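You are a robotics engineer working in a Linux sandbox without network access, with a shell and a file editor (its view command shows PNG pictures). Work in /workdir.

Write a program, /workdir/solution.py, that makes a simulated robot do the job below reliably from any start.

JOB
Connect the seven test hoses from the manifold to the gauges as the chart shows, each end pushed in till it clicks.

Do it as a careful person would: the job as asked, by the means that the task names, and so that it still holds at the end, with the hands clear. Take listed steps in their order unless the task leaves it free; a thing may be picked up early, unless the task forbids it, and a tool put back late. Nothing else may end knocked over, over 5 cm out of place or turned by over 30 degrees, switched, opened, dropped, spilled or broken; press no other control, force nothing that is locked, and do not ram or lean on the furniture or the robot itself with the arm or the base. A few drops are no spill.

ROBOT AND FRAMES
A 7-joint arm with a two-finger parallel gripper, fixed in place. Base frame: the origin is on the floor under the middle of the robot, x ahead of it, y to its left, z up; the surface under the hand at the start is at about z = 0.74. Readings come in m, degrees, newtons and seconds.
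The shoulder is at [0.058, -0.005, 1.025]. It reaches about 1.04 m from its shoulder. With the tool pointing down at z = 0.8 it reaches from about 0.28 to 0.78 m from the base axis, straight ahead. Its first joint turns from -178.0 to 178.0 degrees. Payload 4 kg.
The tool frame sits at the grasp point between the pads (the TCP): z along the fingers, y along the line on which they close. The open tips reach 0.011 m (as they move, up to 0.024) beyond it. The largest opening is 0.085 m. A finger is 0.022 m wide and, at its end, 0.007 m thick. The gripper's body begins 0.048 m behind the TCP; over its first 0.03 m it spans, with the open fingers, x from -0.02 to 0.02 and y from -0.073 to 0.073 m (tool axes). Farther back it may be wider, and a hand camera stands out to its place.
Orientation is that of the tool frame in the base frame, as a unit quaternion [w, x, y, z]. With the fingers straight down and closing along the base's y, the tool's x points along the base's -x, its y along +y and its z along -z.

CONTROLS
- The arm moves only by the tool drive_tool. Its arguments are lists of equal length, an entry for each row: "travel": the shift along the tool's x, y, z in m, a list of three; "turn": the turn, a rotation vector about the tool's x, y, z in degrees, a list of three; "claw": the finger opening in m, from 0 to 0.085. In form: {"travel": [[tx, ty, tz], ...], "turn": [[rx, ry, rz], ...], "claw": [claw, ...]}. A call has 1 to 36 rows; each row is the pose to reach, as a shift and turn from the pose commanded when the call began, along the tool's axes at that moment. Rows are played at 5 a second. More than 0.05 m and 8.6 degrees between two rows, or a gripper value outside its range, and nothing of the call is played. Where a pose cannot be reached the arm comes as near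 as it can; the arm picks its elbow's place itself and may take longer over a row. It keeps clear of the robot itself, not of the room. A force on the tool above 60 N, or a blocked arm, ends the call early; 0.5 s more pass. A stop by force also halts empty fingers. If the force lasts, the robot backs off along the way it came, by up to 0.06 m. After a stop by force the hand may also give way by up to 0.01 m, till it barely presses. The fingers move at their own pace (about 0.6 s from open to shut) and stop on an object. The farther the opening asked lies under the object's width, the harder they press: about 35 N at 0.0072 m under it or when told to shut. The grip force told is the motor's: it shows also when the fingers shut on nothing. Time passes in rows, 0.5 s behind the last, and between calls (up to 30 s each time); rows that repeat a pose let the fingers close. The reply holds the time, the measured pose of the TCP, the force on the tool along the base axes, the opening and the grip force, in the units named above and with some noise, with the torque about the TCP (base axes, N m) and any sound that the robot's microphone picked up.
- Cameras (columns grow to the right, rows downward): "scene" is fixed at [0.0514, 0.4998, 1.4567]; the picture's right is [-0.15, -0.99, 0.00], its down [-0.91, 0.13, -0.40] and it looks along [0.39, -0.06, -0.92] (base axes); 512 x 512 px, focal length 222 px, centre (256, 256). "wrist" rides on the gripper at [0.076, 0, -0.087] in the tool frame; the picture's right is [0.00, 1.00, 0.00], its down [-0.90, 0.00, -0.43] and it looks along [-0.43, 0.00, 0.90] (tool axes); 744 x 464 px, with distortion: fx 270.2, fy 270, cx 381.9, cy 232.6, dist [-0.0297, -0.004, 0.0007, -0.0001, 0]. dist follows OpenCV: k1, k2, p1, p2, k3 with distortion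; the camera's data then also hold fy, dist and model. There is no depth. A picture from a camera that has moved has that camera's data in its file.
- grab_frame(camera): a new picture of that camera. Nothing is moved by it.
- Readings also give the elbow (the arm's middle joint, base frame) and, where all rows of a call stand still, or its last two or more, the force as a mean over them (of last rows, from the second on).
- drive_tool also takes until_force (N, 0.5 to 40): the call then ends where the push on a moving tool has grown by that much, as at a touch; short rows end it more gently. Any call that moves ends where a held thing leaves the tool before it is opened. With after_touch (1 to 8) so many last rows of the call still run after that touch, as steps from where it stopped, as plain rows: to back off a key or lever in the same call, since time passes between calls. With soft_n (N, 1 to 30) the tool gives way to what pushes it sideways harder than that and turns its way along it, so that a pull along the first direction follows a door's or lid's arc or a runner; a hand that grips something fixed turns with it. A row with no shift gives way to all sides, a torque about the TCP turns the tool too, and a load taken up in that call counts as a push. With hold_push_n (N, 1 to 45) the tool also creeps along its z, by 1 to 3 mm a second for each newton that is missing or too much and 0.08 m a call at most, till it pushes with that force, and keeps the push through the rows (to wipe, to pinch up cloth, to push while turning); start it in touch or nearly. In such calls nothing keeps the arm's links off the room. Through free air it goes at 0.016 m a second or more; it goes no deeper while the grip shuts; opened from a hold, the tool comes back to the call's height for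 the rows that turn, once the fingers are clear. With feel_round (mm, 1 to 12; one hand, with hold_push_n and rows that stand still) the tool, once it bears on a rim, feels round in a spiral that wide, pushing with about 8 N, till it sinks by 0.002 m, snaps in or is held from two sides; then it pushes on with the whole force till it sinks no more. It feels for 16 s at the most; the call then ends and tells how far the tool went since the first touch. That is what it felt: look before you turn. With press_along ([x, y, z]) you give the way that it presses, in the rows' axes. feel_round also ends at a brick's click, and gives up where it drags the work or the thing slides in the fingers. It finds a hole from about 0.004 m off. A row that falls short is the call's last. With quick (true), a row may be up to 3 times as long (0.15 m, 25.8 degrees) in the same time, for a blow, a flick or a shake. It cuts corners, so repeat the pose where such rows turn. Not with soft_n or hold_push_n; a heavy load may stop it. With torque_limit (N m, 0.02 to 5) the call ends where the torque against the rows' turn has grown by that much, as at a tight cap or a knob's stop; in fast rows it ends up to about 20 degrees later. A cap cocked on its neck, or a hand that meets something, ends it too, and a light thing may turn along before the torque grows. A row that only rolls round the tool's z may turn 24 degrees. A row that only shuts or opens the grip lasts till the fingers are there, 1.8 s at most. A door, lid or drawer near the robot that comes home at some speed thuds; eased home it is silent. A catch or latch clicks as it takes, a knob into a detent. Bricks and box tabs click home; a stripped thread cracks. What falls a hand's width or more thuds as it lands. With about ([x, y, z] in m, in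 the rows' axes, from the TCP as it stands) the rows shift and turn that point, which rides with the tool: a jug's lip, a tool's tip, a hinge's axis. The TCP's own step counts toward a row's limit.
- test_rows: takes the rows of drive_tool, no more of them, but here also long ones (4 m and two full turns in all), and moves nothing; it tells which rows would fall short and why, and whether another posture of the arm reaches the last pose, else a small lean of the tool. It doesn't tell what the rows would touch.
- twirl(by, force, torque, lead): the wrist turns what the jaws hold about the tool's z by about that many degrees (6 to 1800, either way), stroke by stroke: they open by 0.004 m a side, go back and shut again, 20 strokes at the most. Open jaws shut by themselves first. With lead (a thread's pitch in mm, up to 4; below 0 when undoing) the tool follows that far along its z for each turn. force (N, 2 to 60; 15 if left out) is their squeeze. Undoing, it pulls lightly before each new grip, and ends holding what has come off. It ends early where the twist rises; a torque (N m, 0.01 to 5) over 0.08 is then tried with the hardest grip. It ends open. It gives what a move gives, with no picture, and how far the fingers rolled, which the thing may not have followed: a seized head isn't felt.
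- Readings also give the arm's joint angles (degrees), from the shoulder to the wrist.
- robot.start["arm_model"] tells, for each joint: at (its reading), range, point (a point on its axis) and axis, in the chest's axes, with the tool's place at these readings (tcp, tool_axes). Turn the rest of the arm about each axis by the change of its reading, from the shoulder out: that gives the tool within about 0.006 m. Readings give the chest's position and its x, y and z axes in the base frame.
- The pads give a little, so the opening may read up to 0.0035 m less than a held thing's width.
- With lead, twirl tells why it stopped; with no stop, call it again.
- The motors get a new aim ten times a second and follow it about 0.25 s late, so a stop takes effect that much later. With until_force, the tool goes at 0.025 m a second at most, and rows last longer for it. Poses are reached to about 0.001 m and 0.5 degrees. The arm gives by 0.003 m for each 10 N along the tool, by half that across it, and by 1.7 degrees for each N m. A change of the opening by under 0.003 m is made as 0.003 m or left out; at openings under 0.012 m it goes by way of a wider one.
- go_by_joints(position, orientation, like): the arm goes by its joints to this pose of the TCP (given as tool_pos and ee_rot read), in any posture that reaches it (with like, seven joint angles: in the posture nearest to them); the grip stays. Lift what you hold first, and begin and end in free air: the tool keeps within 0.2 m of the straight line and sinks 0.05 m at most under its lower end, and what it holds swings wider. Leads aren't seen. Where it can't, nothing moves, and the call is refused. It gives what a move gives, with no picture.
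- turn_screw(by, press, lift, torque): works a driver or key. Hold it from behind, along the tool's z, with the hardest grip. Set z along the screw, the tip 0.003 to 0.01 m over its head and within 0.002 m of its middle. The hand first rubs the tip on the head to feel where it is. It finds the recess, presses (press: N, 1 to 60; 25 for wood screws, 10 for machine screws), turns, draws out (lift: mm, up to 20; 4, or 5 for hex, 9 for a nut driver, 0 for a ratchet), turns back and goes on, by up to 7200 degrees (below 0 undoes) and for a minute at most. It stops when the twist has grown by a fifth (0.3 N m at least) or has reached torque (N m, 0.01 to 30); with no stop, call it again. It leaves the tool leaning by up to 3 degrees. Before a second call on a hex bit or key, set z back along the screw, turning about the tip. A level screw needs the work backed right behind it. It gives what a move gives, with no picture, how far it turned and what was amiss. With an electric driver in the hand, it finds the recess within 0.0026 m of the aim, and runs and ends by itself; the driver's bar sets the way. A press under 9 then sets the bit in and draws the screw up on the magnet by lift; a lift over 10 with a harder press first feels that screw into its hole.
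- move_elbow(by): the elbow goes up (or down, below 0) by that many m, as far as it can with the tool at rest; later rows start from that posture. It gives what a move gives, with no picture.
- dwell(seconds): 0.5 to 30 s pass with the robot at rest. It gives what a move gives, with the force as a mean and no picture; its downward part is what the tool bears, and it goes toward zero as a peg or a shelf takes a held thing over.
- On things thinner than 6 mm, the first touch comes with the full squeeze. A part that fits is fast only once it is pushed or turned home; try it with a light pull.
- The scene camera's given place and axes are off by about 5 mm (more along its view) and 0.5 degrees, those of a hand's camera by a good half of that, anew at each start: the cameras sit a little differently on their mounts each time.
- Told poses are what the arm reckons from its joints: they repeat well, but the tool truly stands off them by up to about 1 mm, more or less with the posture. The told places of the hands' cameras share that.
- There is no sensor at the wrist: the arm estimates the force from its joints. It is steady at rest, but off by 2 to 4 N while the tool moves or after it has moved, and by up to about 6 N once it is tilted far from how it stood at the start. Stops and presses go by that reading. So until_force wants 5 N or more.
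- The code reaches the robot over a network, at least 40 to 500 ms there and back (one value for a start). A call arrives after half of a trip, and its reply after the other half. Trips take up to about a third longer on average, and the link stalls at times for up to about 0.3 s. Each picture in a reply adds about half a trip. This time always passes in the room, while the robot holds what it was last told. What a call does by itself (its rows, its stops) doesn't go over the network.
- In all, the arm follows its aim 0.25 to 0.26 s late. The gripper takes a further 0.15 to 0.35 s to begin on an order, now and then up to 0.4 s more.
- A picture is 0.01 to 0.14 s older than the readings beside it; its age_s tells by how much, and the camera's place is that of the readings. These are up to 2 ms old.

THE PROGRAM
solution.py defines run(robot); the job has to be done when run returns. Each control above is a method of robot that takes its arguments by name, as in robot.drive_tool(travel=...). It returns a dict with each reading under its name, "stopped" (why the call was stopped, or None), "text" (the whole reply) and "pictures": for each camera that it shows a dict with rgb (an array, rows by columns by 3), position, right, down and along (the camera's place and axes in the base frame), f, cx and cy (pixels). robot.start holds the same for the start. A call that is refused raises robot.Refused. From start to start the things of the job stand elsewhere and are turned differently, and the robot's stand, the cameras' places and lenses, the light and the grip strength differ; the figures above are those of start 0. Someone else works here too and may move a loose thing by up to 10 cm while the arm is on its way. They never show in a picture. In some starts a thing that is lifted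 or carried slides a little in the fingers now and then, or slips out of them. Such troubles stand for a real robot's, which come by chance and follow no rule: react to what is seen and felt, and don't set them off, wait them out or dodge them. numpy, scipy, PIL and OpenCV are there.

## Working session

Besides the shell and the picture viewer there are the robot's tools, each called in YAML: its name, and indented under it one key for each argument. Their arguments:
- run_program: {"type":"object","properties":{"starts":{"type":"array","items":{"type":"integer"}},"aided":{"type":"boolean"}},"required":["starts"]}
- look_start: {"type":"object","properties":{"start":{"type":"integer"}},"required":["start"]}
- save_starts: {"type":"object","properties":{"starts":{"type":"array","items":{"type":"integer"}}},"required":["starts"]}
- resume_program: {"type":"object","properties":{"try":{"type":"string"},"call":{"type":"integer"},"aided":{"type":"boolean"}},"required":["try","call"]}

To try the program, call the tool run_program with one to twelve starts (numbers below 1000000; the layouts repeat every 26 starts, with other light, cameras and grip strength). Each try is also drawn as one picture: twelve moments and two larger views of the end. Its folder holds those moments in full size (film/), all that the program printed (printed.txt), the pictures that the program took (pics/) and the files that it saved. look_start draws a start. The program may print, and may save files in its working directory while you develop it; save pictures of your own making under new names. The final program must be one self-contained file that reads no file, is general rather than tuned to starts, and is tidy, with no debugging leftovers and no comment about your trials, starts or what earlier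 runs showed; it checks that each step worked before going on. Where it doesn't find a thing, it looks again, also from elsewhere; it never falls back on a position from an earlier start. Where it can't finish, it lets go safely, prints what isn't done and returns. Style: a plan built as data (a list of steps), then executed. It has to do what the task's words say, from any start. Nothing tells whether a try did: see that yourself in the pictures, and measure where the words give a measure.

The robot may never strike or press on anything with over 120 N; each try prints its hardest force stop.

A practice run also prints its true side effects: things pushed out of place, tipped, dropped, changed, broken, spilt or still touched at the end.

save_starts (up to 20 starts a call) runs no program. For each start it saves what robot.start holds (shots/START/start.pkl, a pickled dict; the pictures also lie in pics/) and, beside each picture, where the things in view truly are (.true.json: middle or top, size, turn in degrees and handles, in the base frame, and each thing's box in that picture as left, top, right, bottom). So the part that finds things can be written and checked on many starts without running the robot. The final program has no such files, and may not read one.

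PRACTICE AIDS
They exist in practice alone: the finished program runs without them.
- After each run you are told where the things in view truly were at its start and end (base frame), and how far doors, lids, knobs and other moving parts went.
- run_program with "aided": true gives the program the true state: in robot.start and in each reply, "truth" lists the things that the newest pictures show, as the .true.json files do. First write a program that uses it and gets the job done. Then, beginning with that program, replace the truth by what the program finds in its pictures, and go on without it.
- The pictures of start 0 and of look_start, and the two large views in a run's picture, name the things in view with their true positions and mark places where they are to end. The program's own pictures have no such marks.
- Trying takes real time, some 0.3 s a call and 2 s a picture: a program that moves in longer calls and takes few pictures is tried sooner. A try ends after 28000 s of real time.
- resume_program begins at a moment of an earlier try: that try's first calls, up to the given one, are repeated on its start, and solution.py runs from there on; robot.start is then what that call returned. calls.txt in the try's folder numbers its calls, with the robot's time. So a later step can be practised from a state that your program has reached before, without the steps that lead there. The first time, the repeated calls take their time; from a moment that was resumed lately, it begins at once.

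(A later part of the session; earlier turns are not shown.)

run_program:
  starts: [52,53,54,55,62,64,66,68,71,72,73,74]
  aided: true

```text
start 52: the program ran to its end; ended at 2024 s after 837 calls; force stops 0; side effects: none; picture: runs/037_start52/film.png
truly, at the start (base frame, m): red test hose middle [0.469, 0.242, 0.743]; red hose plug middle [0.378, 0.301, 0.747], turned 126.0 degrees; red hose plug middle [0.406, 0.33, 0.747], turned 141.0 degrees; blue test hose middle [0.013, 0.634, 0.743]; blue hose plug middle [0.079, 0.549, 0.747], turned 139.0 degrees; blue hose plug middle [0.106, 0.58, 0.747], turned 147.0 degrees; yellow test hose middle [0.691, 0.388, 0.743]; yellow hose plug middle [0.593, 0.433, 0.747], turned 148.0 degrees; yellow hose plug middle [0.616, 0.466, 0.747], turned 145.0 degrees; green test hose middle [0.14, 0.784, 0.744]; green hose plug middle [0.229, 0.724, 0.748], turned -22.0 degrees; green hose plug middle [0.248, 0.761, 0.747], turned 175.0 degrees; white test hose middle [0.533, 0.184, 0.745]; white hose plug middle [0.432, 0.217, 0.747], turned 90.0 degrees; white hose plug middle [0.448, 0.25, 0.748], turned -27.0 degrees; orange test hose middle [0.155, 0.73, 0.745]
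truly, at the end (base frame, m): red test hose middle [0.33, 0.549, 0.831]; red hose plug middle [0.23, 0.576, 0.795], turned 44.0 degrees; red hose plug middle [0.385, 0.605, 0.795], turned -93.0 degrees; blue test hose middle [0.261, 0.617, 0.823]; blue hose plug middle [0.261, 0.545, 0.795], turned 165.0 degrees; blue hose plug middle [0.322, 0.668, 0.795], turned 85.0 degrees; yellow test hose middle [0.392, 0.481, 0.836]; yellow hose plug middle [0.293, 0.513, 0.795], turned 1.0 degrees; yellow hose plug middle [0.449, 0.541, 0.795], turned -125.0 degrees; green test hose middle [0.388, 0.559, 0.847]; green hose plug middle [0.353, 0.637, 0.795], turned 132.0 degrees; green hose plug middle [0.325, 0.481, 0.795], turned -76.0 degrees; white test hose middle [0.456, 0.506, 0.833]; white hose plug middle [0.513, 0.477, 0.795], turned 173.0 degrees; white hose plug middle [0.357, 0.45, 0.795], turned 7.0 degrees; orange test hose middle [0.413, 0.503, 0.829]
seated 14 t 2023.5 calls 837

start 53: the program ran to its end; ended at 1734 s after 799 calls; force stops 0; side effects: none; picture: runs/037_start53/film.png
truly, at the start (base frame, m): red test hose middle [0.438, 0.192, 0.743]; red hose plug middle [0.341, 0.226, 0.747], turned 163.0 degrees; red hose plug middle [0.379, 0.238, 0.747], turned 51.0 degrees; blue test hose middle [0.067, 0.56, 0.743]; blue hose plug middle [0.15, 0.492, 0.747], turned 152.0 degrees; blue hose plug middle [0.169, 0.527, 0.747], turned 160.0 degrees; yellow test hose middle [0.714, 0.259, 0.743]; yellow hose plug middle [0.64, 0.338, 0.747], turned 126.0 degrees; yellow hose plug middle [0.674, 0.359, 0.747], turned 122.0 degrees; green test hose middle [0.14, 0.733, 0.743]; green hose plug middle [0.237, 0.684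, 0.747], turned 167.0 degrees; green hose plug middle [0.248, 0.722, 0.747], turned 162.0 degrees; white test hose middle [0.49, 0.072, 0.743]; white hose plug middle [0.41, 0.144, 0.747], turned 131.0 degrees; white hose plug middle [0.442, 0.168, 0.747], turned 117.0 degrees; orange test hose middle [0.041, 0.682, 0.743]
truly, at the end (base frame, m): red test hose middle [0.322, 0.546, 0.824]; red hose plug middle [0.386, 0.534, 0.795], turned -41.0 degrees; red hose plug middle [0.23, 0.506, 0.795], turned 44.0 degrees; blue test hose middle [0.345, 0.513, 0.84]; blue hose plug middle [0.322, 0.597, 0.795], turned -172.0 degrees; blue hose plug middle [0.261, 0.474, 0.795], turned -146.0 degrees; yellow test hose middle [0.391, 0.41, 0.842]; yellow hose plug middle [0.293, 0.442, 0.795], turned 20.0 degrees; yellow hose plug middle [0.449, 0.471, 0.795], turned -87.0 degrees; green test hose middle [0.36, 0.466, 0.83]; green hose plug middle [0.325, 0.41, 0.795], turned -156.0 degrees; green hose plug middle [0.353, 0.566, 0.795], turned -175.0 degrees; white test hose middle [0.428, 0.431, 0.836]; white hose plug middle [0.357, 0.379, 0.795], turned -55.0 degrees; white hose plug middle [0.513, 0.406, 0.795], turned 78.0 degrees; orange test hose middle [0.447, 0.424, 0.865]
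seated 14 t 1734.3 calls 799

start 54: the program ran to its end; ended at 3374 s after 1462 calls; force stops 0; side effects: none; picture: runs/037_start54/film.png
truly, at the start (base frame, m): red test hose middle [0.421, -0.27, 0.745]; red hose plug middle [0.397, -0.164, 0.747], turned 63.0 degrees; red hose plug middle [0.438, -0.163, 0.748], turned -89.0 degrees; blue test hose middle [0.286, 0.357, 0.743]; blue hose plug middle [0.323, 0.256, 0.747], turned 123.0 degrees; blue hose plug middle [0.357, 0.276, 0.747], turned 131.0 degrees; yellow test hose middle [0.563, -0.288, 0.743]; yellow hose plug middle [0.573, -0.18, 0.747], turned 76.0 degrees; yellow hose plug middle [0.612, -0.192, 0.747], turned 75.0 degrees; green test hose middle [0.561, 0.375, 0.743]; green hose plug middle [0.597, 0.273, 0.747], turned 124.0 degrees; green hose plug middle [0.632, 0.293, 0.747], turned 119.0 degrees; white test hose middle [0.283, -0.265, 0.743]; white hose plug middle [0.296, -0.158, 0.747], turned 76.0 degrees; white hose plug middle [0.334, -0.17, 0.747], turned 69.0 degrees; orange test hose middle [0.48, 0.299, 0.743]
truly, at the end (base frame, m): red test hose middle [0.469, 0.101, 0.839]; red hose plug middle [0.421, 0.195, 0.795], turned -23.0 degrees; red hose plug middle [0.55, 0.105, 0.795], turned -143.0 degrees; blue test hose middle [0.464, 0.197, 0.839]; blue hose plug middle [0.42, 0.15, 0.795], turned 149.0 degrees; blue hose plug middle [0.55, 0.195, 0.795], turned 56.0 degrees; yellow test hose middle [0.459, 0.02, 0.843]; yellow hose plug middle [0.55, 0.015, 0.795], turned 21.0 degrees; yellow hose plug middle [0.421, 0.105, 0.795], turned 56.0 degrees; green test hose middle [0.472, 0.08, 0.835]; green hose plug middle [0.42,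 0.06, 0.795], turned 132.0 degrees; green hose plug middle [0.55, 0.15, 0.795], turned 102.0 degrees; white test hose middle [0.501, -0.047, 0.816]; white hose plug middle [0.42, 0.015, 0.795], turned 8.0 degrees; white hose plug middle [0.551, -0.075, 0.796], turned 20.0 degrees; orange test hose middle [0.476, 0.024, 0.821]
seated 14 t 3373.5 calls 1462

start 55: the program ran to its end; ended at 1829 s after 774 calls; force stops 0; side effects: none; picture: runs/037_start55/film.png
truly, at the start (base frame, m): red test hose middle [0.553, 0.101, 0.743]; red hose plug middle [0.467, 0.167, 0.747], turned 128.0 degrees; red hose plug middle [0.497, 0.194, 0.747], turned 122.0 degrees; blue test hose middle [0.079, 0.504, 0.743]; blue hose plug middle [0.129, 0.408, 0.747], turned 129.0 degrees; blue hose plug middle [0.16, 0.433, 0.747], turned 137.0 degrees; yellow test hose middle [0.696, 0.218, 0.746]; yellow hose plug middle [0.643, 0.309, 0.747], turned 87.0 degrees; yellow hose plug middle [0.676, 0.326, 0.747], turned 146.0 degrees; green test hose middle [0.233, 0.695, 0.743]; green hose plug middle [0.314, 0.623, 0.747], turned 153.0 degrees; green hose plug middle [0.335, 0.658, 0.747], turned 148.0 degrees; white test hose middle [0.471, 0.069, 0.743]; white hose plug middle [0.377, 0.12, 0.747], turned 147.0 degrees; white hose plug middle [0.402, 0.151, 0.747], turned 137.0 degrees; orange test hose middle [0.168, 0.588, 0.743]
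truly, at the end (base frame, m): red test hose middle [0.33, 0.405, 0.838]; red hose plug middle [0.23, 0.435, 0.795], turned 38.0 degrees; red hose plug middle [0.385, 0.463, 0.795], turned -107.0 degrees; blue test hose middle [0.34, 0.446, 0.864]; blue hose plug middle [0.322, 0.527, 0.795], turned 175.0 degrees; blue hose plug middle [0.261, 0.403, 0.795], turned -150.0 degrees; yellow test hose middle [0.378, 0.341, 0.845]; yellow hose plug middle [0.294, 0.372, 0.795], turned -61.0 degrees; yellow hose plug middle [0.449, 0.399, 0.795], turned 170.0 degrees; green test hose middle [0.309, 0.423, 0.822]; green hose plug middle [0.324, 0.339, 0.795], turned -148.0 degrees; green hose plug middle [0.354, 0.495, 0.795], turned 142.0 degrees; white test hose middle [0.445, 0.282, 0.846]; white hose plug middle [0.357, 0.308, 0.795], turned 84.0 degrees; white hose plug middle [0.513, 0.336, 0.795], turned -13.0 degrees; orange test hose middle [0.455, 0.347, 0.85]
seated 14 t 1828.9 calls 774

start 62: the program ran to its end; ended at 1935 s after 808 calls; force stops 0; side effects: none; picture: runs/037_start62/film.png
truly, at the start (base frame, m): red test hose middle [0.423, 0.172, 0.743]; red hose plug middle [0.315, 0.171, 0.747], turned 160.0 degrees; red hose plug middle [0.322, 0.21, 0.747], turned 153.0 degrees; blue test hose middle [0.067, 0.478, 0.743]; blue hose plug middle [0.139, 0.398, 0.747], turned 141.0 degrees; blue hose plug middle [0.163, 0.43, 0.747], turned 148.0 degrees; yellow test hose middle [0.693, 0.279, 0.743]; yellow hose plug middle [0.588, 0.302, 0.747], turned 160.0 degrees; yellow hose plug middle [0.604, 0.339, 0.747], turned 157.0 degrees; green test hose middle [0.204, 0.776, 0.743]; green hose plug middle [0.259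, 0.683, 0.747], turned 135.0 degrees; green hose plug middle [0.289, 0.71, 0.747], turned 130.0 degrees; white test hose middle [0.517, 0.116, 0.745]; white hose plug middle [0.424, 0.171, 0.748], turned -42.0 degrees; white hose plug middle [0.456, 0.206, 0.748], turned -46.0 degrees; orange test hose middle [0.035, 0.56, 0.743]
truly, at the end (base frame, m): red test hose middle [0.291, 0.443, 0.83]; red hose plug middle [0.195, 0.471, 0.795], turned 41.0 degrees; red hose plug middle [0.35, 0.499, 0.795], turned -137.0 degrees; blue test hose middle [0.3, 0.493, 0.85]; blue hose plug middle [0.227, 0.439, 0.795], turned -166.0 degrees; blue hose plug middle [0.287, 0.562, 0.795], turned 133.0 degrees; yellow test hose middle [0.356, 0.373, 0.846]; yellow hose plug middle [0.258, 0.407, 0.795], turned -8.0 degrees; yellow hose plug middle [0.413, 0.435, 0.795], turned -54.0 degrees; green test hose middle [0.349, 0.454, 0.855]; green hose plug middle [0.318, 0.531, 0.795], turned 122.0 degrees; green hose plug middle [0.29, 0.375, 0.795], turned -82.0 degrees; white test hose middle [0.416, 0.398, 0.841]; white hose plug middle [0.323, 0.343, 0.796], turned -13.0 degrees; white hose plug middle [0.477, 0.371, 0.795], turned -10.0 degrees; orange test hose middle [0.412, 0.393, 0.867]
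seated 14 t 1935.0 calls 808

start 64: the program ran to its end; ended at 2330 s after 875 calls; force stops 0; side effects: none; picture: runs/037_start64/film.png
truly, at the start (base frame, m): red test hose middle [0.686, 0.182, 0.743]; red hose plug middle [0.604, 0.252, 0.747], turned 126.0 degrees; red hose plug middle [0.635, 0.277, 0.747], turned 120.0 degrees; blue test hose middle [0.331, 0.595, 0.743]; blue hose plug middle [0.415, 0.532, 0.747], turned 163.0 degrees; blue hose plug middle [0.429, 0.552, 0.747], turned 156.0 degrees; yellow test hose middle [0.687, 0.313, 0.749]; yellow hose plug middle [0.592, 0.344, 0.747], turned -146.0 degrees; yellow hose plug middle [0.602, 0.383, 0.747], turned 78.0 degrees; green test hose middle [0.341, 0.738, 0.745]; green hose plug middle [0.398, 0.654, 0.748], turned -65.0 degrees; green hose plug middle [0.424, 0.672, 0.747], turned -12.0 degrees; white test hose middle [0.582, 0.092, 0.743]; white hose plug middle [0.511, 0.173, 0.747], turned 123.0 degrees; white hose plug middle [0.545, 0.193, 0.747], turned 116.0 degrees; orange test hose middle [0.237, 0.662, 0.744]
truly, at the end (base frame, m): red test hose middle [0.476, 0.499, 0.811]; red hose plug middle [0.371, 0.506, 0.795], turned 75.0 degrees; red hose plug middle [0.527, 0.534, 0.795], turned -27.0 degrees; blue test hose middle [0.482, 0.532, 0.855]; blue hose plug middle [0.463, 0.598, 0.795], turned 104.0 degrees; blue hose plug middle [0.403, 0.474, 0.795], turned -113.0 degrees; yellow test hose middle [0.531, 0.428, 0.84]; yellow hose plug middle [0.435, 0.442, 0.797], turned 135.0 degrees; yellow hose plug middle [0.59, 0.471, 0.796], turned -11.0 degrees; green test hose middle [0.524, 0.488, 0.855]; green hose plug middle [0.467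, 0.41, 0.795], turned 74.0 degrees; green hose plug middle [0.495, 0.566, 0.795], turned -94.0 degrees; white test hose middle [0.546, 0.397, 0.852]; white hose plug middle [0.498, 0.378, 0.795], turned 79.0 degrees; white hose plug middle [0.654, 0.407, 0.795], turned 102.0 degrees; orange test hose middle [0.593, 0.427, 0.854]
seated 14 t 2329.8 calls 875

start 66: the program ran to its end; ended at 2280 s after 899 calls; force stops 0; side effects: none; picture: runs/037_start66/film.png
truly, at the start (base frame, m): red test hose middle [0.612, 0.074, 0.743]; red hose plug middle [0.548, 0.162, 0.747], turned 119.0 degrees; red hose plug middle [0.585, 0.177, 0.747], turned 119.0 degrees; blue test hose middle [0.092, 0.524, 0.743]; blue hose plug middle [0.158, 0.439, 0.747], turned 139.0 degrees; blue hose plug middle [0.184, 0.469, 0.747], turned 146.0 degrees; yellow test hose middle [0.81, 0.201, 0.743]; yellow hose plug middle [0.717, 0.255, 0.747], turned 143.0 degrees; green test hose middle [0.257, 0.693, 0.743]; green hose plug middle [0.289, 0.589, 0.747], turned 121.0 degrees; green hose plug middle [0.324, 0.608, 0.747], turned 116.0 degrees; white test hose middle [0.592, -0.019, 0.743]; white hose plug middle [0.508, 0.047, 0.747], turned 129.0 degrees; white hose plug middle [0.537, 0.074, 0.747], turned 128.0 degrees; orange test hose middle [0.172, 0.482, 0.745]; orange hose plug middle [0.232, 0.392, 0.747], turned 132.0 degrees
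truly, at the end (base frame, m): red test hose middle [0.399, 0.402, 0.844]; red hose plug middle [0.301, 0.435, 0.795], turned 17.0 degrees; red hose plug middle [0.456, 0.463, 0.796], turned -135.0 degrees; blue test hose middle [0.361, 0.453, 0.891]; blue hose plug middle [0.392, 0.527, 0.795], turned -74.0 degrees; blue hose plug middle [0.332, 0.403, 0.795], turned -155.0 degrees; yellow test hose middle [0.455, 0.342, 0.857]; yellow hose plug middle [0.364, 0.372, 0.796], turned -51.0 degrees; yellow hose plug middle [0.519, 0.4, 0.797], turned -103.0 degrees; green test hose middle [0.457, 0.407, 0.862]; green hose plug middle [0.424, 0.495, 0.795], turned 176.0 degrees; green hose plug middle [0.397, 0.339, 0.796], turned -107.0 degrees; white test hose middle [0.522, 0.347, 0.834]; white hose plug middle [0.428, 0.308, 0.795], turned -54.0 degrees; white hose plug middle [0.583, 0.336, 0.795], turned -11.0 degrees; orange test hose middle [0.518, 0.34, 0.867]
seated 14 t 2279.5 calls 899

start 68: the program ran to its end; ended at 2306 s after 902 calls; force stops 0; side effects: none; picture: runs/037_start68/film.png
truly, at the start (base frame, m): red test hose middle [0.167, -0.338, 0.743]; red hose plug middle [0.265, -0.292, 0.747], turned 12.0 degrees; red hose plug middle [0.275, -0.331, 0.747], turned -43.0 degrees; blue test hose middle [0.54, -0.028, 0.743]; blue hose plug middle [0.473, -0.112, 0.747], turned 63.0 degrees; blue hose plug middle [0.508, -0.131, 0.747], turned 70.0 degrees; yellow test hose middle [0.296, -0.673, 0.743]; yellow hose plug middle [0.372, -0.596, 0.747], turned 38.0 degrees; yellow hose plug middle [0.395, -0.629, 0.747], turned 34.0 degrees; green test hose middle [0.858, -0.244, 0.743]; green hose plug middle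 [0.751, -0.264, 0.747], turned 25.0 degrees; white test hose middle [0.112, -0.448, 0.743]; white hose plug middle [0.192, -0.377, 0.747], turned 37.0 degrees; white hose plug middle [0.213, -0.411, 0.747], turned 28.0 degrees; orange test hose middle [0.685, -0.121, 0.743]; orange hose plug middle [0.645, -0.221, 0.747], turned 81.0 degrees
truly, at the end (base frame, m): red test hose middle [0.51, -0.295, 0.84]; red hose plug middle [0.541, -0.195, 0.795], turned -68.0 degrees; red hose plug middle [0.569, -0.35, 0.795], turned 165.0 degrees; blue test hose middle [0.586, -0.229, 0.878]; blue hose plug middle [0.509, -0.226, 0.795], turned 96.0 degrees; blue hose plug middle [0.633, -0.287, 0.795], turned -176.0 degrees; yellow test hose middle [0.454, -0.358, 0.827]; yellow hose plug middle [0.506, -0.413, 0.795], turned -29.0 degrees; yellow hose plug middle [0.477, -0.258, 0.795], turned 144.0 degrees; green test hose middle [0.524, -0.322, 0.888]; green hose plug middle [0.601, -0.318, 0.795], turned 95.0 degrees; green hose plug middle [0.445, -0.29, 0.795], turned 173.0 degrees; white test hose middle [0.386, -0.411, 0.847]; white hose plug middle [0.414, -0.323, 0.795], turned -97.0 degrees; white hose plug middle [0.442, -0.477, 0.796], turned -146.0 degrees; orange test hose middle [0.481, -0.411, 0.836]
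seated 14 t 2305.7 calls 902

start 71: the program ran to its end; ended at 2185 s after 870 calls; force stops 0; side effects: none; picture: runs/037_start71/film.png
truly, at the start (base frame, m): red test hose middle [0.595, 0.228, 0.743]; red hose plug middle [0.496, 0.272, 0.747], turned 142.0 degrees; red hose plug middle [0.519, 0.305, 0.747], turned 136.0 degrees; blue test hose middle [-0.038, 0.623, 0.743]; blue hose plug middle [0.057, 0.573, 0.747], turned 165.0 degrees; blue hose plug middle [0.069, 0.611, 0.747], turned -146.0 degrees; yellow test hose middle [0.719, 0.424, 0.743]; yellow hose plug middle [0.627, 0.48, 0.747], turned 142.0 degrees; yellow hose plug middle [0.653, 0.51, 0.747], turned 138.0 degrees; green test hose middle [0.184, 0.763, 0.743]; green hose plug middle [0.273, 0.701, 0.747], turned 159.0 degrees; green hose plug middle [0.289, 0.738, 0.748], turned 156.0 degrees; white test hose middle [0.477, 0.177, 0.743]; white hose plug middle [0.391, 0.241, 0.747], turned 138.0 degrees; white hose plug middle [0.42, 0.269, 0.747], turned 129.0 degrees; orange test hose middle [0.09, 0.733, 0.743]
truly, at the end (base frame, m): red test hose middle [0.328, 0.552, 0.822]; red hose plug middle [0.23, 0.577, 0.795], turned 48.0 degrees; red hose plug middle [0.385, 0.605, 0.795], turned -119.0 degrees; blue test hose middle [0.275, 0.615, 0.806]; blue hose plug middle [0.261, 0.545, 0.795], turned -165.0 degrees; blue hose plug middle [0.322, 0.668, 0.795], turned 140.0 degrees; yellow test hose middle [0.4, 0.492, 0.815]; yellow hose plug middle [0.293, 0.513, 0.795], turned 33.0 degrees; yellow hose plug middle [0.449, 0.541, 0.795], turned -10.0 degrees; green test hose middle [0.386, 0.564, 0.859]; green hose plug middle [0.353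, 0.637, 0.795], turned -143.0 degrees; green hose plug middle [0.325, 0.481, 0.795], turned -105.0 degrees; white test hose middle [0.436, 0.488, 0.882]; white hose plug middle [0.357, 0.449, 0.795], turned -55.0 degrees; white hose plug middle [0.512, 0.477, 0.795], turned -42.0 degrees; orange test hose middle [0.449, 0.499, 0.854]
seated 14 t 2184.8 calls 870

start 72: the program ran to its end; ended at 1863 s after 731 calls; force stops 0; side effects: none; picture: runs/037_start72/film.png
truly, at the start (base frame, m): red test hose middle [0.407, -0.342, 0.743]; red hose plug middle [0.399, -0.234, 0.747], turned 80.0 degrees; red hose plug middle [0.438, -0.238, 0.747], turned 74.0 degrees; blue test hose middle [0.352, 0.201, 0.743]; blue hose plug middle [0.333, 0.095, 0.747], turned 90.0 degrees; blue hose plug middle [0.373, 0.095, 0.747], turned 98.0 degrees; yellow test hose middle [0.581, -0.379, 0.743]; yellow hose plug middle [0.584, -0.271, 0.747], turned 81.0 degrees; yellow hose plug middle [0.623, -0.28, 0.747], turned 78.0 degrees; green test hose middle [0.61, 0.299, 0.743]; green hose plug middle [0.545, 0.213, 0.747], turned 67.0 degrees; green hose plug middle [0.581, 0.195, 0.747], turned 62.0 degrees; white test hose middle [0.268, -0.284, 0.743]; white hose plug middle [0.299, -0.182, 0.747], turned 62.0 degrees; white hose plug middle [0.335, -0.2, 0.747], turned 27.0 degrees; orange test hose middle [0.492, 0.293, 0.743]
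truly, at the end (base frame, m): red test hose middle [0.515, 0.028, 0.821]; red hose plug middle [0.421, 0.095, 0.795], turned -28.0 degrees; red hose plug middle [0.55, 0.005, 0.795], turned -59.0 degrees; blue test hose middle [0.475, 0.039, 0.876]; blue hose plug middle [0.42, 0.05, 0.795], turned 115.0 degrees; blue hose plug middle [0.55, 0.094, 0.795], turned 169.0 degrees; yellow test hose middle [0.477, -0.053, 0.846]; yellow hose plug middle [0.42, 0.005, 0.795], turned -100.0 degrees; yellow hose plug middle [0.55, -0.086, 0.795], turned 117.0 degrees; green test hose middle [0.513, -0.036, 0.861]; green hose plug middle [0.55, 0.049, 0.795], turned 48.0 degrees; green hose plug middle [0.42, -0.04, 0.796], turned -138.0 degrees; white test hose middle [0.513, -0.101, 0.853]; white hose plug middle [0.421, -0.085, 0.795], turned -98.0 degrees; white hose plug middle [0.55, -0.175, 0.795], turned -26.0 degrees; orange test hose middle [0.481, -0.064, 0.837]
seated 14 t 1862.5 calls 731

start 73: the program ran to its end; ended at 3222 s after 1205 calls; force stops 0; side effects: none; picture: runs/037_start73/film.png
truly, at the start (base frame, m): red test hose middle [0.416, 0.224, 0.745]; red hose plug middle [0.322, 0.271, 0.747], turned -152.0 degrees; red hose plug middle [0.342, 0.309, 0.747], turned -170.0 degrees; blue test hose middle [0.05, 0.556, 0.743]; blue hose plug middle [0.132, 0.487, 0.747], turned 151.0 degrees; blue hose plug middle [0.152, 0.522, 0.747], turned 159.0 degrees; yellow test hose middle [0.683, 0.358, 0.743]; yellow hose plug middle [0.581, 0.394, 0.747], turned 153.0 degrees; yellow hose plug middle [0.601, 0.428, 0.747], turned 150.0 degrees; green test hose middle [0.209, 0.783, 0.743]; green hose plug middle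 [0.214, 0.675, 0.747], turned 107.0 degrees; green hose plug middle [0.253, 0.685, 0.747], turned 102.0 degrees; white test hose middle [0.472, 0.18, 0.743]; white hose plug middle [0.396, 0.252, 0.747], turned 54.0 degrees; white hose plug middle [0.423, 0.277, 0.747], turned 109.0 degrees; orange test hose middle [0.068, 0.68, 0.743]
truly, at the end (base frame, m): red test hose middle [0.297, 0.516, 0.845]; red hose plug middle [0.194, 0.541, 0.795], turned 55.0 degrees; red hose plug middle [0.35, 0.57, 0.795], turned -117.0 degrees; blue test hose middle [0.501, 0.265, 0.748]; blue hose plug middle [0.543, 0.411, 0.747], turned 111.0 degrees; blue hose plug middle [0.601, 0.144, 0.747], turned -11.0 degrees; yellow test hose middle [0.354, 0.465, 0.852]; yellow hose plug middle [0.258, 0.477, 0.795], turned 43.0 degrees; yellow hose plug middle [0.414, 0.506, 0.795], turned 123.0 degrees; green test hose middle [0.219, 0.803, 0.743]; green hose plug middle [0.153, 0.71, 0.747], turned 20.0 degrees; green hose plug middle [0.249, 0.691, 0.747], turned 97.0 degrees; white test hose middle [0.37, 0.482, 0.868]; white hose plug middle [0.321, 0.414, 0.795], turned -3.0 degrees; white hose plug middle [0.465, 0.461, 0.805], turned 31.0 degrees; orange test hose middle [0.42, 0.442, 0.843]
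seated 9 t 3221.8 calls 1205

start 74: the program ran to its end; ended at 2455 s after 964 calls; force stops 0; side effects: none; picture: runs/037_start74/film.png
truly, at the start (base frame, m): red test hose middle [0.475, 0.201, 0.746]; red hose plug middle [0.37, 0.211, 0.747], turned 173.0 degrees; red hose plug middle [0.379, 0.25, 0.747], turned -177.0 degrees; blue test hose middle [0.062, 0.545, 0.743]; blue hose plug middle [0.15, 0.482, 0.747], turned 156.0 degrees; blue hose plug middle [0.166, 0.519, 0.747], turned 163.0 degrees; yellow test hose middle [0.722, 0.239, 0.743]; yellow hose plug middle [0.639, 0.307, 0.747], turned 133.0 degrees; yellow hose plug middle [0.669, 0.333, 0.747], turned 130.0 degrees; green test hose middle [0.177, 0.795, 0.743]; green hose plug middle [0.239, 0.707, 0.747], turned 139.0 degrees; green hose plug middle [0.267, 0.736, 0.747], turned 135.0 degrees; white test hose middle [0.534, 0.102, 0.743]; white hose plug middle [0.441, 0.156, 0.747], turned 144.0 degrees; white hose plug middle [0.467, 0.187, 0.747], turned 142.0 degrees; orange test hose middle [0.105, 0.693, 0.743]
truly, at the end (base frame, m): red test hose middle [0.292, 0.552, 0.821]; red hose plug middle [0.23, 0.506, 0.795], turned -124.0 degrees; red hose plug middle [0.386, 0.534, 0.799], turned 144.0 degrees; blue test hose middle [0.283, 0.519, 0.841]; blue hose plug middle [0.322, 0.598, 0.796], turned -33.0 degrees; blue hose plug middle [0.262, 0.474, 0.795], turned -140.0 degrees; yellow test hose middle [0.394, 0.408, 0.832]; yellow hose plug middle [0.293, 0.442, 0.795], turned -1.0 degrees; yellow hose plug middle [0.449, 0.471, 0.795], turned -89.0 degrees; green test hose middle [0.322, 0.494, 0.8]; green hose plug middle [0.325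, 0.41, 0.795], turned -163.0 degrees; green hose plug middle [0.354, 0.566, 0.796], turned 124.0 degrees; white test hose middle [0.427, 0.448, 0.847]; white hose plug middle [0.357, 0.379, 0.797], turned 9.0 degrees; white hose plug middle [0.512, 0.407, 0.795], turned 18.0 degrees; orange test hose middle [0.39, 0.432, 0.799]
seated 14 t 2454.7 calls 964
```

```bash
cd /workdir; for d in runs/037_start*; do echo "$d $(tail -1 $d/printed.txt | cut -c1-100)"; grep -h "PRINT" $d/log.txt | sed 's/PRINT //; s/plug in //; s/ of the//' | uniq -c | cut -c1-130 | head -22; grep -h "doubtful_plugs" $d/log.txt | sed 's/.*\]\[/   doubtful [/'; done
```

```text
runs/037_start52 seated 14 t 2023.5 calls 837
      1 one end white hose: the hand was stopped
   doubtful []
runs/037_start53 seated 14 t 1734.3 calls 799
      1 both ends orange hose: the fingers did not get hold of the orange hose
   doubtful []
runs/037_start54 seated 14 t 3373.5 calls 1462
      1 both ends white hose: the plug did not stay in port E
      1 both ends white hose: the fingers did not get hold of the white hose
      1 both ends white hose: a plug was pulled out of its port
      4 one end black hose: the black hose cannot be taken
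      1 one end black hose: the black hose was not found
      1 one end black hose: the black hose cannot be taken
      1 both ends black hose: the black hose cannot be taken
      1 both ends black hose: the fingers did not get hold of the black hose
      2 both ends black hose: the black hose cannot be taken
      2 both ends black hose: the fingers did not get hold of the black hose
      2 both ends black hose: the black hose cannot be taken
   doubtful []
runs/037_start55 seated 14 t 1828.9 calls 774
   doubtful []
runs/037_start62 seated 14 t 1935.0 calls 808
      1 one end yellow hose: there is no way to carry a hose
      1 one end orange hose: the hand was stopped
      1 both ends green hose: the fingers did not get hold of the green hose
      1 both ends blue hose: the hand was stopped
   doubtful []
runs/037_start64 seated 14 t 2329.8 calls 875
      6 one end yellow hose: the fingers did not get hold of the yellow hose
      1 both ends yellow hose: the fingers did not get hold of the yellow hose
   doubtful []
runs/037_start66 seated 14 t 2279.5 calls 899
      1 both ends orange hose: the hand was stopped
      1 both ends orange hose: the fingers came down on something
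      1 both ends orange hose: the fingers did not get hold of the orange hose
      1 both ends orange hose: a hose is caught on something
      1 both ends blue hose: a hose is caught on something
      1 both ends blue hose: the fingers did not get hold of the blue hose
      1 both ends blue hose: there is no place to lay a hose down
   doubtful []
runs/037_start68 seated 14 t 2305.7 calls 902
      1 both ends black hose: a hose is caught on something
      1 both ends black hose: the fingers came down on something
      1 both ends black hose: the fingers did not get hold of the black hose
      2 both ends black hose: the fingers came down on something
      1 both ends orange hose: the hand was stopped
   doubtful []
runs/037_start71 seated 14 t 2184.8 calls 870
      2 both ends yellow hose: the fingers came down on something
   doubtful []
runs/037_start72 seated 14 t 1862.5 calls 731
      2 both ends red hose: the hand was stopped
   doubtful []
runs/037_start73 seated 9 t 3221.8 calls 1205
      1 both ends black hose: the plug is not in port G
      1 both ends black hose: the fingers did not get hold of the black hose
      1 both ends black hose: the plug is not in port G
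      2 both ends black hose: the black hose cannot be taken
      1 both ends black hose: a hose is caught on something
      1 both ends black hose: the black plug is no longer where it was
      1 both ends black hose: the fingers did not get hold of the black hose
      1 one end yellow hose: the fingers did not get hold of the yellow hose
      1 one end yellow hose: there is no place to lay a hose down
      1 both ends yellow hose: the fingers did not get hold of the yellow hose
      1 both ends yellow hose: a plug was pulled out of its port
      1 one end yellow hose: the plug did not stay in port C
      1 both ends orange hose: a hose is caught on something
      1 both ends white hose: the plug did not stay in port INLET
      1 both ends white hose: the free end of the white hose was not found
      1 both ends white hose: the white hose cannot be taken
      2 both ends white hose: the fingers did not get hold of the white hose
runs/037_start74 seated 14 t 2454.7 calls 964
      1 both ends red hose: a plug was pulled out of its port
      1 both ends white hose: the fingers did not get hold of the white hose
      3 press doubtful plugs home: something is in the way before port RELIEF
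      1 Not done: the port RELIEF may not be all the way in.
   doubtful ['RELIEF']
```

```bash
cd /workdir && python3 dev/t_sum.py 037_start74 | cut -c1-330; cat dev/v_pics.py; cat lg.sh
```

```text
start74  ; 
  bla@33  P(190,92 az166 c0.7 t56) RETU^-150>(298,74) //  P(271,91 az-55 c0.9 t45) G^-160 ; 
  yel@124  P(295,149 az175 c1.5 t45) C^-110>(-221,124) //  P(-202,95 az-171 c0.0 t56) TOOL^170 ; 
  ora@218  P(-257,1 az-13 c2.7 t20) lay(240,120) P(242,124 az-177 c0.6 t56) F^-130>(266,123) //  P(226,136 az6 c0.2 t45) PILO^-170 ; 
  red@329  P(173,-110 az-147 c0.7 t56) A^170>(60,-91) //  P(-4,-54 az-64 c0.9 t45) RELI^-170~~~~~~~~~~~~ POP ! ; 
  bla@452  //  ; 
  yel@452  //  ; 
  ora@452  //  ; 
  red@452  //  P(-271,8 az-116 c0.2 t45) A^-90 ; 
  whi@496  P(261,-98 az-175 c0.0 t56) E^-130>(240,-91) //  ! P(159,-56 az-74 c0.4 t45) INLE^-0 ; 
  gre@607  P(-270,149 az2 c3.1 t-10) lay(240,120) P(242,122 az177 c0.7 t45) D^-120>(202,-74) //  P(180,-36 az-37 c0.4 t45) LOW^-160 ; 
  blu@717  P(-189,-36 az20 c0.5 t45) B^-100>(-285,91) //  P(-204,83 az125 c3.2 t10) lay(-322,-62) P(-261,-30 az-177 c0.2 t45) HIGH^-160
  check@922 t2333  RELI^-30 ! RELI^-140 ! RELI^-150 ! !
# v_pics.py RUN cols scale idx...
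exec(open('/workdir/dev/common.py').read())
R=Run(sys.argv[1]); ims=[]
for i in sys.argv[4:]:
    p=R.pic(int(i)); im=cv2.resize(u8(p),None,fx=float(sys.argv[3]),fy=float(sys.argv[3]),interpolation=cv2.INTER_AREA); cv2.putText(im,i,(5,20),0,0.7,(255,0,255),2); ims.append(im)
save('m',grid(ims,int(sys.argv[2])))
#!/bin/bash
# lg.sh RUN from to [width] [all]
d=/workdir/runs/$1; [ -d $d ] || d=$(ls -d /workdir/runs/$1*|tail -1)
f="PIC|^[0-9]+ (drive|go_by|dwell)"; [ -n "$5" ] && f="PIC"
awk -v a=${2:-0} -v b=${3:-99999} '{s=$0; sub(/^[^0-9]*/,"",s); if ($0!~/^PRINT|^  |FAILED/) n=s+0; if(n>=a&&n<=b) print}' $d/log.txt | grep -vE "$f" | cut -c1-${4:-190}
```

View /workdir/runs/037_start74/film.png

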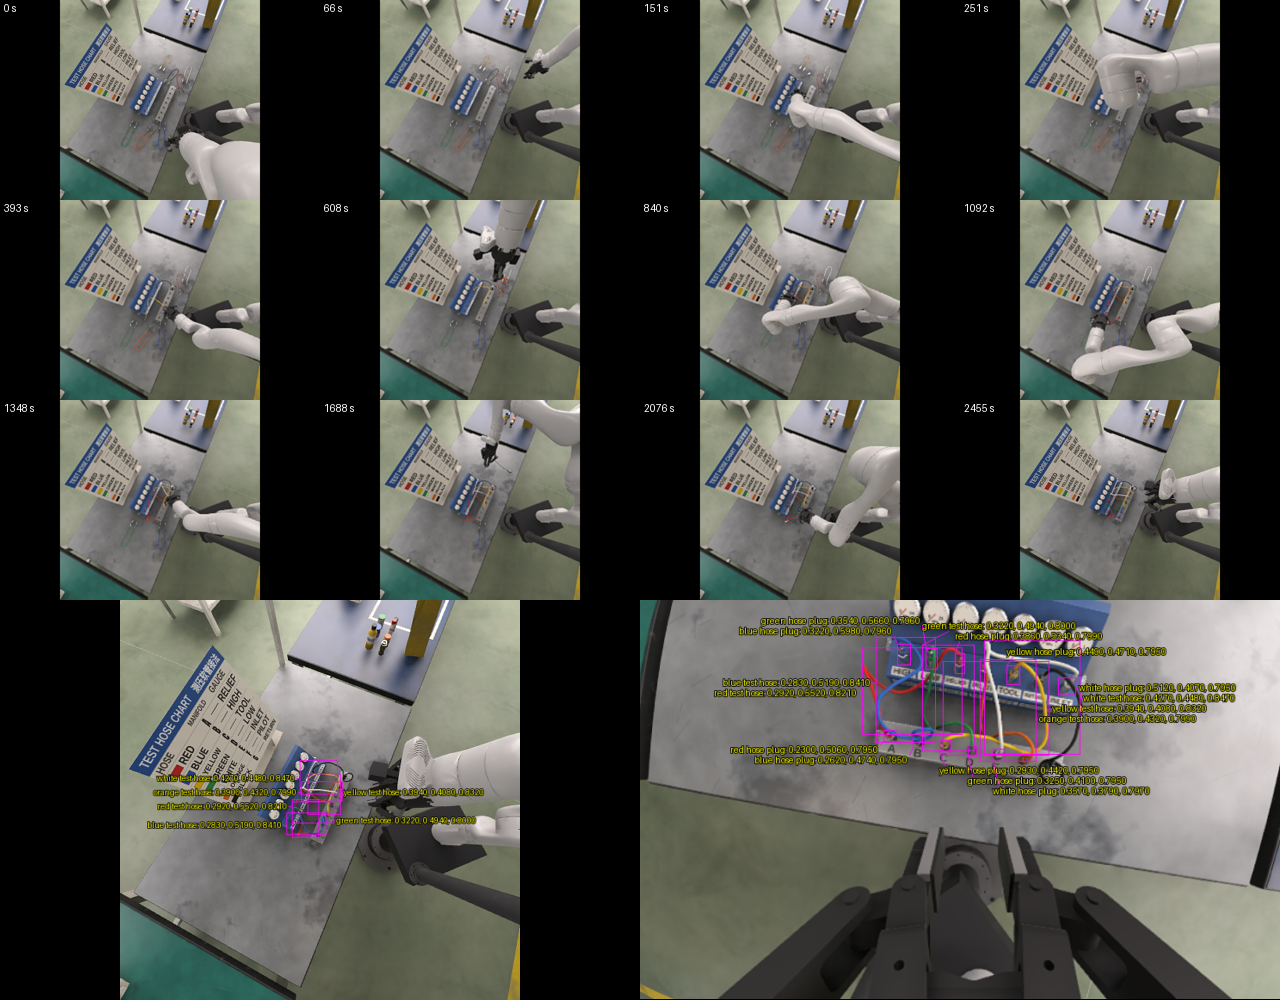

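```bash
cd /workdir && ./lg.sh 037_start74 372 452 175 all | grep -v "go_by" | head -110 | cut -c1-175
```

```text
372 drive 957.4 1 q [89, 45, 11, 56, 6, 94, 39] (-171.8 -28.0 227.8) F [-1.4, 0.45, 0.07] o 0.0297 0.1   
===== 372 t=957 plug in both ends of the red hose
< 376 free_ends 1.6s 0.00 sn0.58  || 1.18 sn0.53 (-4.0 -54.5 19.9) az-64 el-40 s0.78 || 0.00 sn0.36 
< 376 locate 2.6s red 2 pics r1.85 (-4.0 -54.5 19.9) az-64 el-40 s0.78 T(-135.5 0.2 55.0) tilt 1 T(-4.1 -53.8 19.0) tilt 48
< 376 plug_grasp 0.2s cost 0.9 (-4.0 -54.5 19.9) az-64 el-40 s0.78 tilt 45 roll 8 depth 0.0 claw 28 flip 1
379 drive 985.0 2 q [57, 38, 2, 100, -7, 47, -153] (-0.9 -57.9 66.1) F [-1.5, 0.9, 1.2] o 0.0269 0.1   
380 drive 987.2 7 q [56, 41, 1, 101, -6, 43, -153] (-0.9 -57.7 41.3) F [-0.6, 0.6, 0.9] o 0.0269 0.2   
381 drive 989.0 2 q [56, 41, 1, 101, -6, 43, -153] (-0.9 -57.7 41.5) F [-0.64, 0.57, 1.1] o 0.0168 30.5   
< 381 pick 0.3s o 0.0168 curl 1.0 [-6.  -0.9 21.7] pitch 45.4 yaw -0.0 0.82 T(-4.8 -54.5 19.0) tilt 48 tool[-6.6 -0.7 22.1]
< 381 holds_well 0.1s True
< 381 lean_toward 0.1s RELIEF lean -170
> 381 carry (-30 -80 160) (-83 -60 260) (-135 -20 295) (-115 78 275) (-104 120 200)
382 drive 996.1 16 q [54, 29, -20, 95, 18, 66, -88] (-29.0 -75.1 182.2) F [-1.3, 2.0, -0.3] o 0.0168 30.9   
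383 drive 1002.0 16 q [58, 30, -39, 80, 37, 84, -18] (-99.4 -43.3 282.0) F [-1.0, -0.2, -0.8] o 0.0168 30.8   
384 drive 1007.1 12 q [29, 50, -62, 59, 9, 88, 33] (-135.5 1.6 315.9) F [-2.3, 1.3, 0.0] o 0.0168 30.9   
385 drive 1010.9 4 q [30, 55, -64, 49, 18, 91, 57] (-103.4 63.5 297.4) F [-2.9, 1.8, -0.3] o 0.0168 30.6   
386 drive 1016.9 12 q [72, 63, -32, 33, 57, 108, 57] (-114.9 98.5 215.3) F [-1.2, 0.1, 0.2] o 0.0168 30.8   
387 drive 1021.6 4 q [77, 74, -28, 29, 64, 105, 54] (-124.0 116.2 121.8) F [-0.3, 1.7, 0.5] o 0.0168 30.8   
388 drive 1023.7 4 q [77, 77, -27, 30, 64, 103, 53] (-123.9 116.5 91.2) F [0.1, 1.0, -0.1] o 0.0168 30.7   
389 drive 1026.9 7 q [70, 72, -29, 43, 65, 98, 49] (-64.7 126.8 91.8) F [-0.6, 1.7, 1.6] o 0.0168 30.7   
390 drive 1028.4 3 q [70, 72, -29, 43, 65, 98, 49] (-65.2 126.7 91.7) F [-0.63, 1.69, 1.61] o 0.0168 31.3   
< 391 fit_held 0.2s [-6.2 -0.  21.4] pitch 45.3 yaw -0.2 0.59 from [-6.  -0.9 21.7] pitch 45.4 yaw -0.0 0.82 T(-44.0 130.8 81.0) tilt 2 tool[-7.2 -0.1 22.8] M(-45.7 130.6 81.3
< 391 port_shift 0.0s 0.0 -0.5 n5
392 drive 1030.8 2 q [70, 73, -29, 42, 65, 98, 49] (-64.3 127.4 83.8) F [-1.2, -0.9, 1.2] o 0.0168 30.8   
393 drive 1032.3 3 q [70, 73, -29, 42, 65, 98, 49] (-64.3 127.4 83.1) F [-1.3, -0.7, 1.4] o 0.0168 29.8   
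394 drive 1035.2 10 q [70, 74, -29, 42, 65, 97, 49] (-64.7 127.1 75.3) F [-1.4, 0.1, 5.4] o 0.0168 31.3   
395 drive 1037.5 7 q [70, 74, -29, 42, 65, 97, 49] (-64.7 127.3 71.9) F [-3.1, -1.5, 8.7] o 0.0168 31.0   
< 395 enter 0.3s depth 5.7 [-6.2 -0.6 21.4] pitch 45.3 yaw -0.2 0.59 T(-44.0 130.8 61.0) tilt 2 tool[-6.9 -0.1 22.6]
396 drive 1039.0 3 q [70, 74, -29, 42, 65, 97, 49] (-64.4 127.3 72.0) F [-1.1, 0.44, 1.26] o 0.0168 30.8   
397 drive 1040.6 4 q [70, 74, -29, 42, 65, 97, 49] (-64.5 127.3 71.9) F [-2.07, -0.92, 6.05] o 0.0168 30.9   
398 drive 1042.3 4 q [70, 74, -28, 42, 65, 97, 49] (-64.7 127.3 71.6) F [-2.84, -2.06, 9.92] o 0.0168 30.8   
399 drive 1043.8 3 q [70, 74, -28, 42, 65, 97, 48] (-64.6 127.0 71.1) F [-1.84, -1.28, 10.79] o 0.0168 30.8   
400 drive 1044.9 1 q [70, 74, -28, 42, 65, 97, 49] (-64.4 127.0 71.2) F [0.0, 0.0, 1.4] o 0.0168 30.7   
< 400 push 0.0s False depth 6.5 T(-44.0 130.8 60.0) tilt 2
401 drive 1046.6 2 q [70, 74, -28, 42, 65, 97, 49] (-64.5 127.0 71.0) F [-0.29, 0.15, 0.36] o 0.0224 0.1   
402 drive 1048.1 3 q [66, 69, -31, 46, 62, 95, 50] (-52.0 129.1 98.4) F [-1.2, 1.0, 0.4] o 0.0224 0.0   
403 drive 1049.8 2 q [66, 69, -31, 46, 62, 95, 50] (-52.2 129.1 97.4) F [-1.57, 0.74, 1.02] o 0.0088 30.6   
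404 drive 1051.2 3 q [66, 69, -31, 46, 62, 95, 50] (-52.2 129.1 97.4) F [-1.71, 0.24, 2.93] o 0.0088 30.8   
405 drive 1052.9 4 q [66, 69, -31, 47, 62, 95, 50] (-52.4 128.8 97.3) F [-1.85, 0.14, 8.63] o 0.0088 30.5   
406 drive 1054.6 4 q [66, 69, -31, 46, 62, 95, 50] (-52.3 128.8 97.1) F [-2.06, 0.94, 13.58] o 0.0088 31.2   
407 drive 1056.2 4 q [66, 69, -31, 46, 62, 95, 50] (-52.7 129.1 95.8) F [-2.52, 0.27, 17.83] o 0.0091 30.6   
!408 drive 1057.9 4 q [66, 69, -31, 47, 63, 94, 49] (-51.9 128.7 91.3) F [-2.66, 1.11, 16.04] o 0.0088 31.1  ['heard: snap'] 
409 drive 1059.2 2 q [66, 69, -30, 46, 62, 94, 50] (-52.0 128.9 91.3) F [-1.2, 1.6, 4.4] o 0.0088 31.4   
< 409 push 0.0s True depth 13.4 T(-44.0 130.8 55.0) tilt 2
410 drive 1060.8 2 q [66, 69, -31, 46, 62, 94, 50] (-52.1 128.8 90.8) F [-1.26, 1.29, 2.06] o 0.022 0.0   
411 drive 1065.5 10 q [77, 74, -29, 27, 61, 104, 56] (-139.9 113.5 120.6) F [1.4, -1.2, -0.2] o 0.0217 0.0   
412 drive 1068.3 3 q [76, 69, -28, 34, 61, 103, 53] (-135.1 113.9 148.0) F [3.0, -1.2, -3.1] o 0.0217 0.0 stopped in row 2: the force on the tool changed by as much as was ask
413 drive 1069.5 1 q [77, 74, -28, 26, 60, 105, 57] (-141.7 112.3 123.2) F [-0.8, 0.3, 1.0] o 0.022 0.2   
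< 413 SNAG on the way to (-135.7 110.0 220.9)
414 drive 1071.7 2 q [80, 73, -26, 37, 63, 98, 44] (-160.2 114.0 98.5) F [2.5, 0.3, 0.3] o 0.022 0.1   
415 drive 1075.1 4 q [80, 68, -25, 39, 63, 98, 46] (-154.1 116.0 143.3) F [1.8, -1.0, -2.0] o 0.0217 0.1 stopped in row 2: the force on the tool changed by as much as was aske
416 drive 1076.5 2 q [80, 73, -24, 37, 62, 97, 44] (-161.9 114.6 99.7) F [1.4, -0.3, 1.3] o 0.022 0.0   
< 416 SNAG on the way to (-158.8 113.3 219.8)
417 drive 1079.4 4 q [69, 64, -34, 46, 51, 92, 51] (-157.3 87.6 116.4) F [4.1, -1.2, -2.3] o 0.0217 0.0 stopped in row 4: the force on the tool changed by as much as was asked
418 drive 1081.1 4 q [81, 73, -23, 36, 61, 97, 45] (-162.9 113.9 99.1) F [-0.8, -0.9, 1.7] o 0.022 0.0   
< 418 SNAG on the way to (-165.8 82.4 119.5)
419 drive 1084.2 4 q [81, 69, -22, 38, 61, 98, 46] (-158.5 115.0 138.0) F [1.2, -1.8, -2.1] o 0.0217 0.1 stopped in row 2: the force on the tool changed by as much as was aske
420 drive 1085.2 1 q [81, 73, -22, 36, 60, 97, 44] (-161.8 115.4 100.7) F [-1.1, 0.5, 1.7] o 0.022 0.1   
< 420 SNAG on the way to (-159.3 115.5 219.8)
421 drive 1087.6 6 q [83, 73, -19, 38, 60, 92, 28] (-179.8 124.7 91.0) F [4.4, -1.3, 0.0] o 0.0217 0.0 stopped in row 4: the force on the tool changed by as much as was asked;
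422 drive 1089.1 3 q [81, 72, -21, 37, 59, 96, 44] (-162.6 113.7 97.2) F [-0.6, 1.1, 0.6] o 0.022 0.1   
< 422 SNAG on the way to (-221.2 131.2 83.5)
423 drive 1092.5 4 q [81, 68, -20, 40, 59, 96, 45] (-158.1 114.4 141.0) F [1.1, -1.2, -1.5] o 0.0217 0.1 stopped in row 2: the force on the tool changed by as much as was aske
424 drive 1093.7 1 q [81, 72, -20, 36, 58, 96, 45] (-161.1 114.3 99.5) F [-1.9, 1.1, 0.3] o 0.022 0.0   
< 424 SNAG on the way to (-161.3 114.0 219.5)
425 drive 1095.6 2 q [83, 71, -19, 39, 59, 93, 36] (-182.2 110.3 96.3) F [5.7, -3.9, 0.6] o 0.0217 0.0   
426 drive 1098.3 4 q [83, 68, -18, 44, 59, 92, 35] (-176.2 110.4 120.9) F [3.3, -3.3, -2.2] o 0.0217 0.0 stopped in row 2: the force on the tool changed by as much as was aske
427 drive 1099.4 1 q [84, 72, -18, 38, 58, 94, 36] (-183.0 111.1 98.8) F [6.7, -1.8, 0.8] o 0.0217 0.1   
< 427 SNAG on the way to (-184.9 109.3 220.0)
428 drive 1101.3 1 q [85, 72, -17, 38, 59, 94, 37] (-185.8 109.3 99.0) F [6.5, -3.6, -0.7] o 0.0217 0.0 stopped in row 1: the force on the tool changed by as much as was asked
429 drive 1102.3 1 q [84, 72, -18, 39, 58, 93, 36] (-184.8 109.4 95.2) F [6.1, -2.5, 2.0] o 0.0217 0.0   
< 429 SNAG on the way to (-212.9 95.4 102.6)
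430 drive 1104.8 4 q [84, 68, -17, 43, 58, 92, 36] (-178.8 109.9 117.3) F [4.3, -3.2, -2.4] o 0.0217 0.0 stopped in row 2: the force on the tool changed by as much as was aske
431 drive 1105.9 1 q [84, 71, -17, 39, 57, 93, 36] (-183.6 110.2 96.8) F [6.9, -2.9, 0.5] o 0.0217 0.1   
< 431 SNAG on the way to (-184.0 109.3 219.8)
432 drive 1107.8 2 q [84, 72, -17, 39, 57, 93, 36] (-186.0 108.9 95.3) F [6.2, -3.3, 0.9] o 0.0217 0.0 stopped in row 2: the force on the tool changed by as much as was asked;
433 drive 1109.1 1 q [84, 71, -17, 39, 57, 92, 36] (-185.3 108.6 95.7) F [5.3, -2.5, 0.5] o 0.0217 0.2   
< 433 SNAG on the way to (-222.0 90.3 95.4)
434 drive 1111.5 4 q [84, 68, -17, 43, 57, 92, 36] (-179.7 109.9 117.3) F [3.3, -3.1, -2.2] o 0.0217 0.1 stopped in row 2: the force on the tool changed by as much as was aske
435 drive 1112.6 1 q [84, 71, -16, 39, 56, 92, 36] (-183.4 110.2 97.7) F [3.6, -3.0, 0.6] o 0.0217 0.0   
< 435 SNAG on the way to (-184.9 109.3 220.0)
436 drive 1114.4 2 q [84, 71, -16, 39, 56, 92, 36] (-185.7 110.2 97.4) F [3.5, -2.3, 0.8] o 0.0217 0.1 stopped in row 1: the force on the tool changed by as much as was asked;
437 drive 1115.5 1 q [85, 71, -16, 39, 56, 92, 36] (-185.2 108.9 95.7) F [3.8, -1.9, 0.3] o 0.0217 0.0   
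< 437 SNAG on the way to (-222.9 96.5 103.1)
!438 drive 1121.5 4 q [86, 65, -15, 29, 55, 103, 47] (-188.4 107.0 221.0) F [-0.4, 0.7, 1.2] o 0.022 0.0  ['heard: pop'] 
< 438 rise SETBACK a plug was pulled out of its port
< 438 leave SETBACK a plug was pulled out of its port
PRINT plug in both ends of the red hose: a plug was pulled out of its port
439 drive 1122.9 2 q [86, 65, -15, 29, 55, 103, 47] (-188.2 107.0 220.8) F [-0.43, 0.68, 1.16] o 0.0301 0.0   
440 drive 1124.9 1 q [85, 60, -16, 33, 54, 101, 48] (-188.5 106.3 247.8) F [0.6, 0.3, 0.4] o 0.0301 0.2   
< 440 recover 0.0s 
===== FAILED plug in both ends of the red hose
===== 440 t=1125 find the plugs that came out
< 452 find_pulled_plugs 0.7s {12: 'black', 6: 'black', 2: 'yellow', 11: 'yellow', 5: 'orange', 10: 'orange', 9: 'red'}
===== 452 t=1154 clear the way for the black hose
===== 452 t=1154 plug in one end of the black hose
===== 452 t=1154 plug in both ends of the black hose
===== 452 t=1154 clear the way for the yellow hose
===== 452 t=1154 plug in one end of the yellow hose
===== 452 t=1154 plug in both ends of the yellow hose
===== 452 t=1154 clear the way for the orange hose
===== 452 t=1154 plug in one end of the orange hose
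===== 452 t=1154 plug in both ends of the orange hose
===== 452 t=1154 clear the way for the red hose
===== 452 t=1154 plug in one end of the red hose
===== 452 t=1154 plug in both ends of the red hose
```

```bash
cd /workdir && ls runs/037_start74/film/ | head -30; python3 dev/v_pics.py 037_start74 2 1 391 375
```

```text
00_0s.png
01_66s.png
02_151s.png
03_251s.png
04_393s.png
05_608s.png
06_840s.png
07_1092s.png
08_1348s.png
09_1688s.png
10_2076s.png
11_2455s.pngTraceback (most recent call last):
  File "/workdir/dev/v_pics.py", line 5, in <module>
    p=R.pic(int(i)); im=cv2.resize(u8(p),None,fx=float(sys.argv[3]),fy=float(sys.argv[3]),interpolation=cv2.INTER_AREA); cv2.putText(im,i,(5,20),0,0.7,(255,0,255),2); ims.append(im)
  File "<string>", line 60, in pic
KeyError: 375
```

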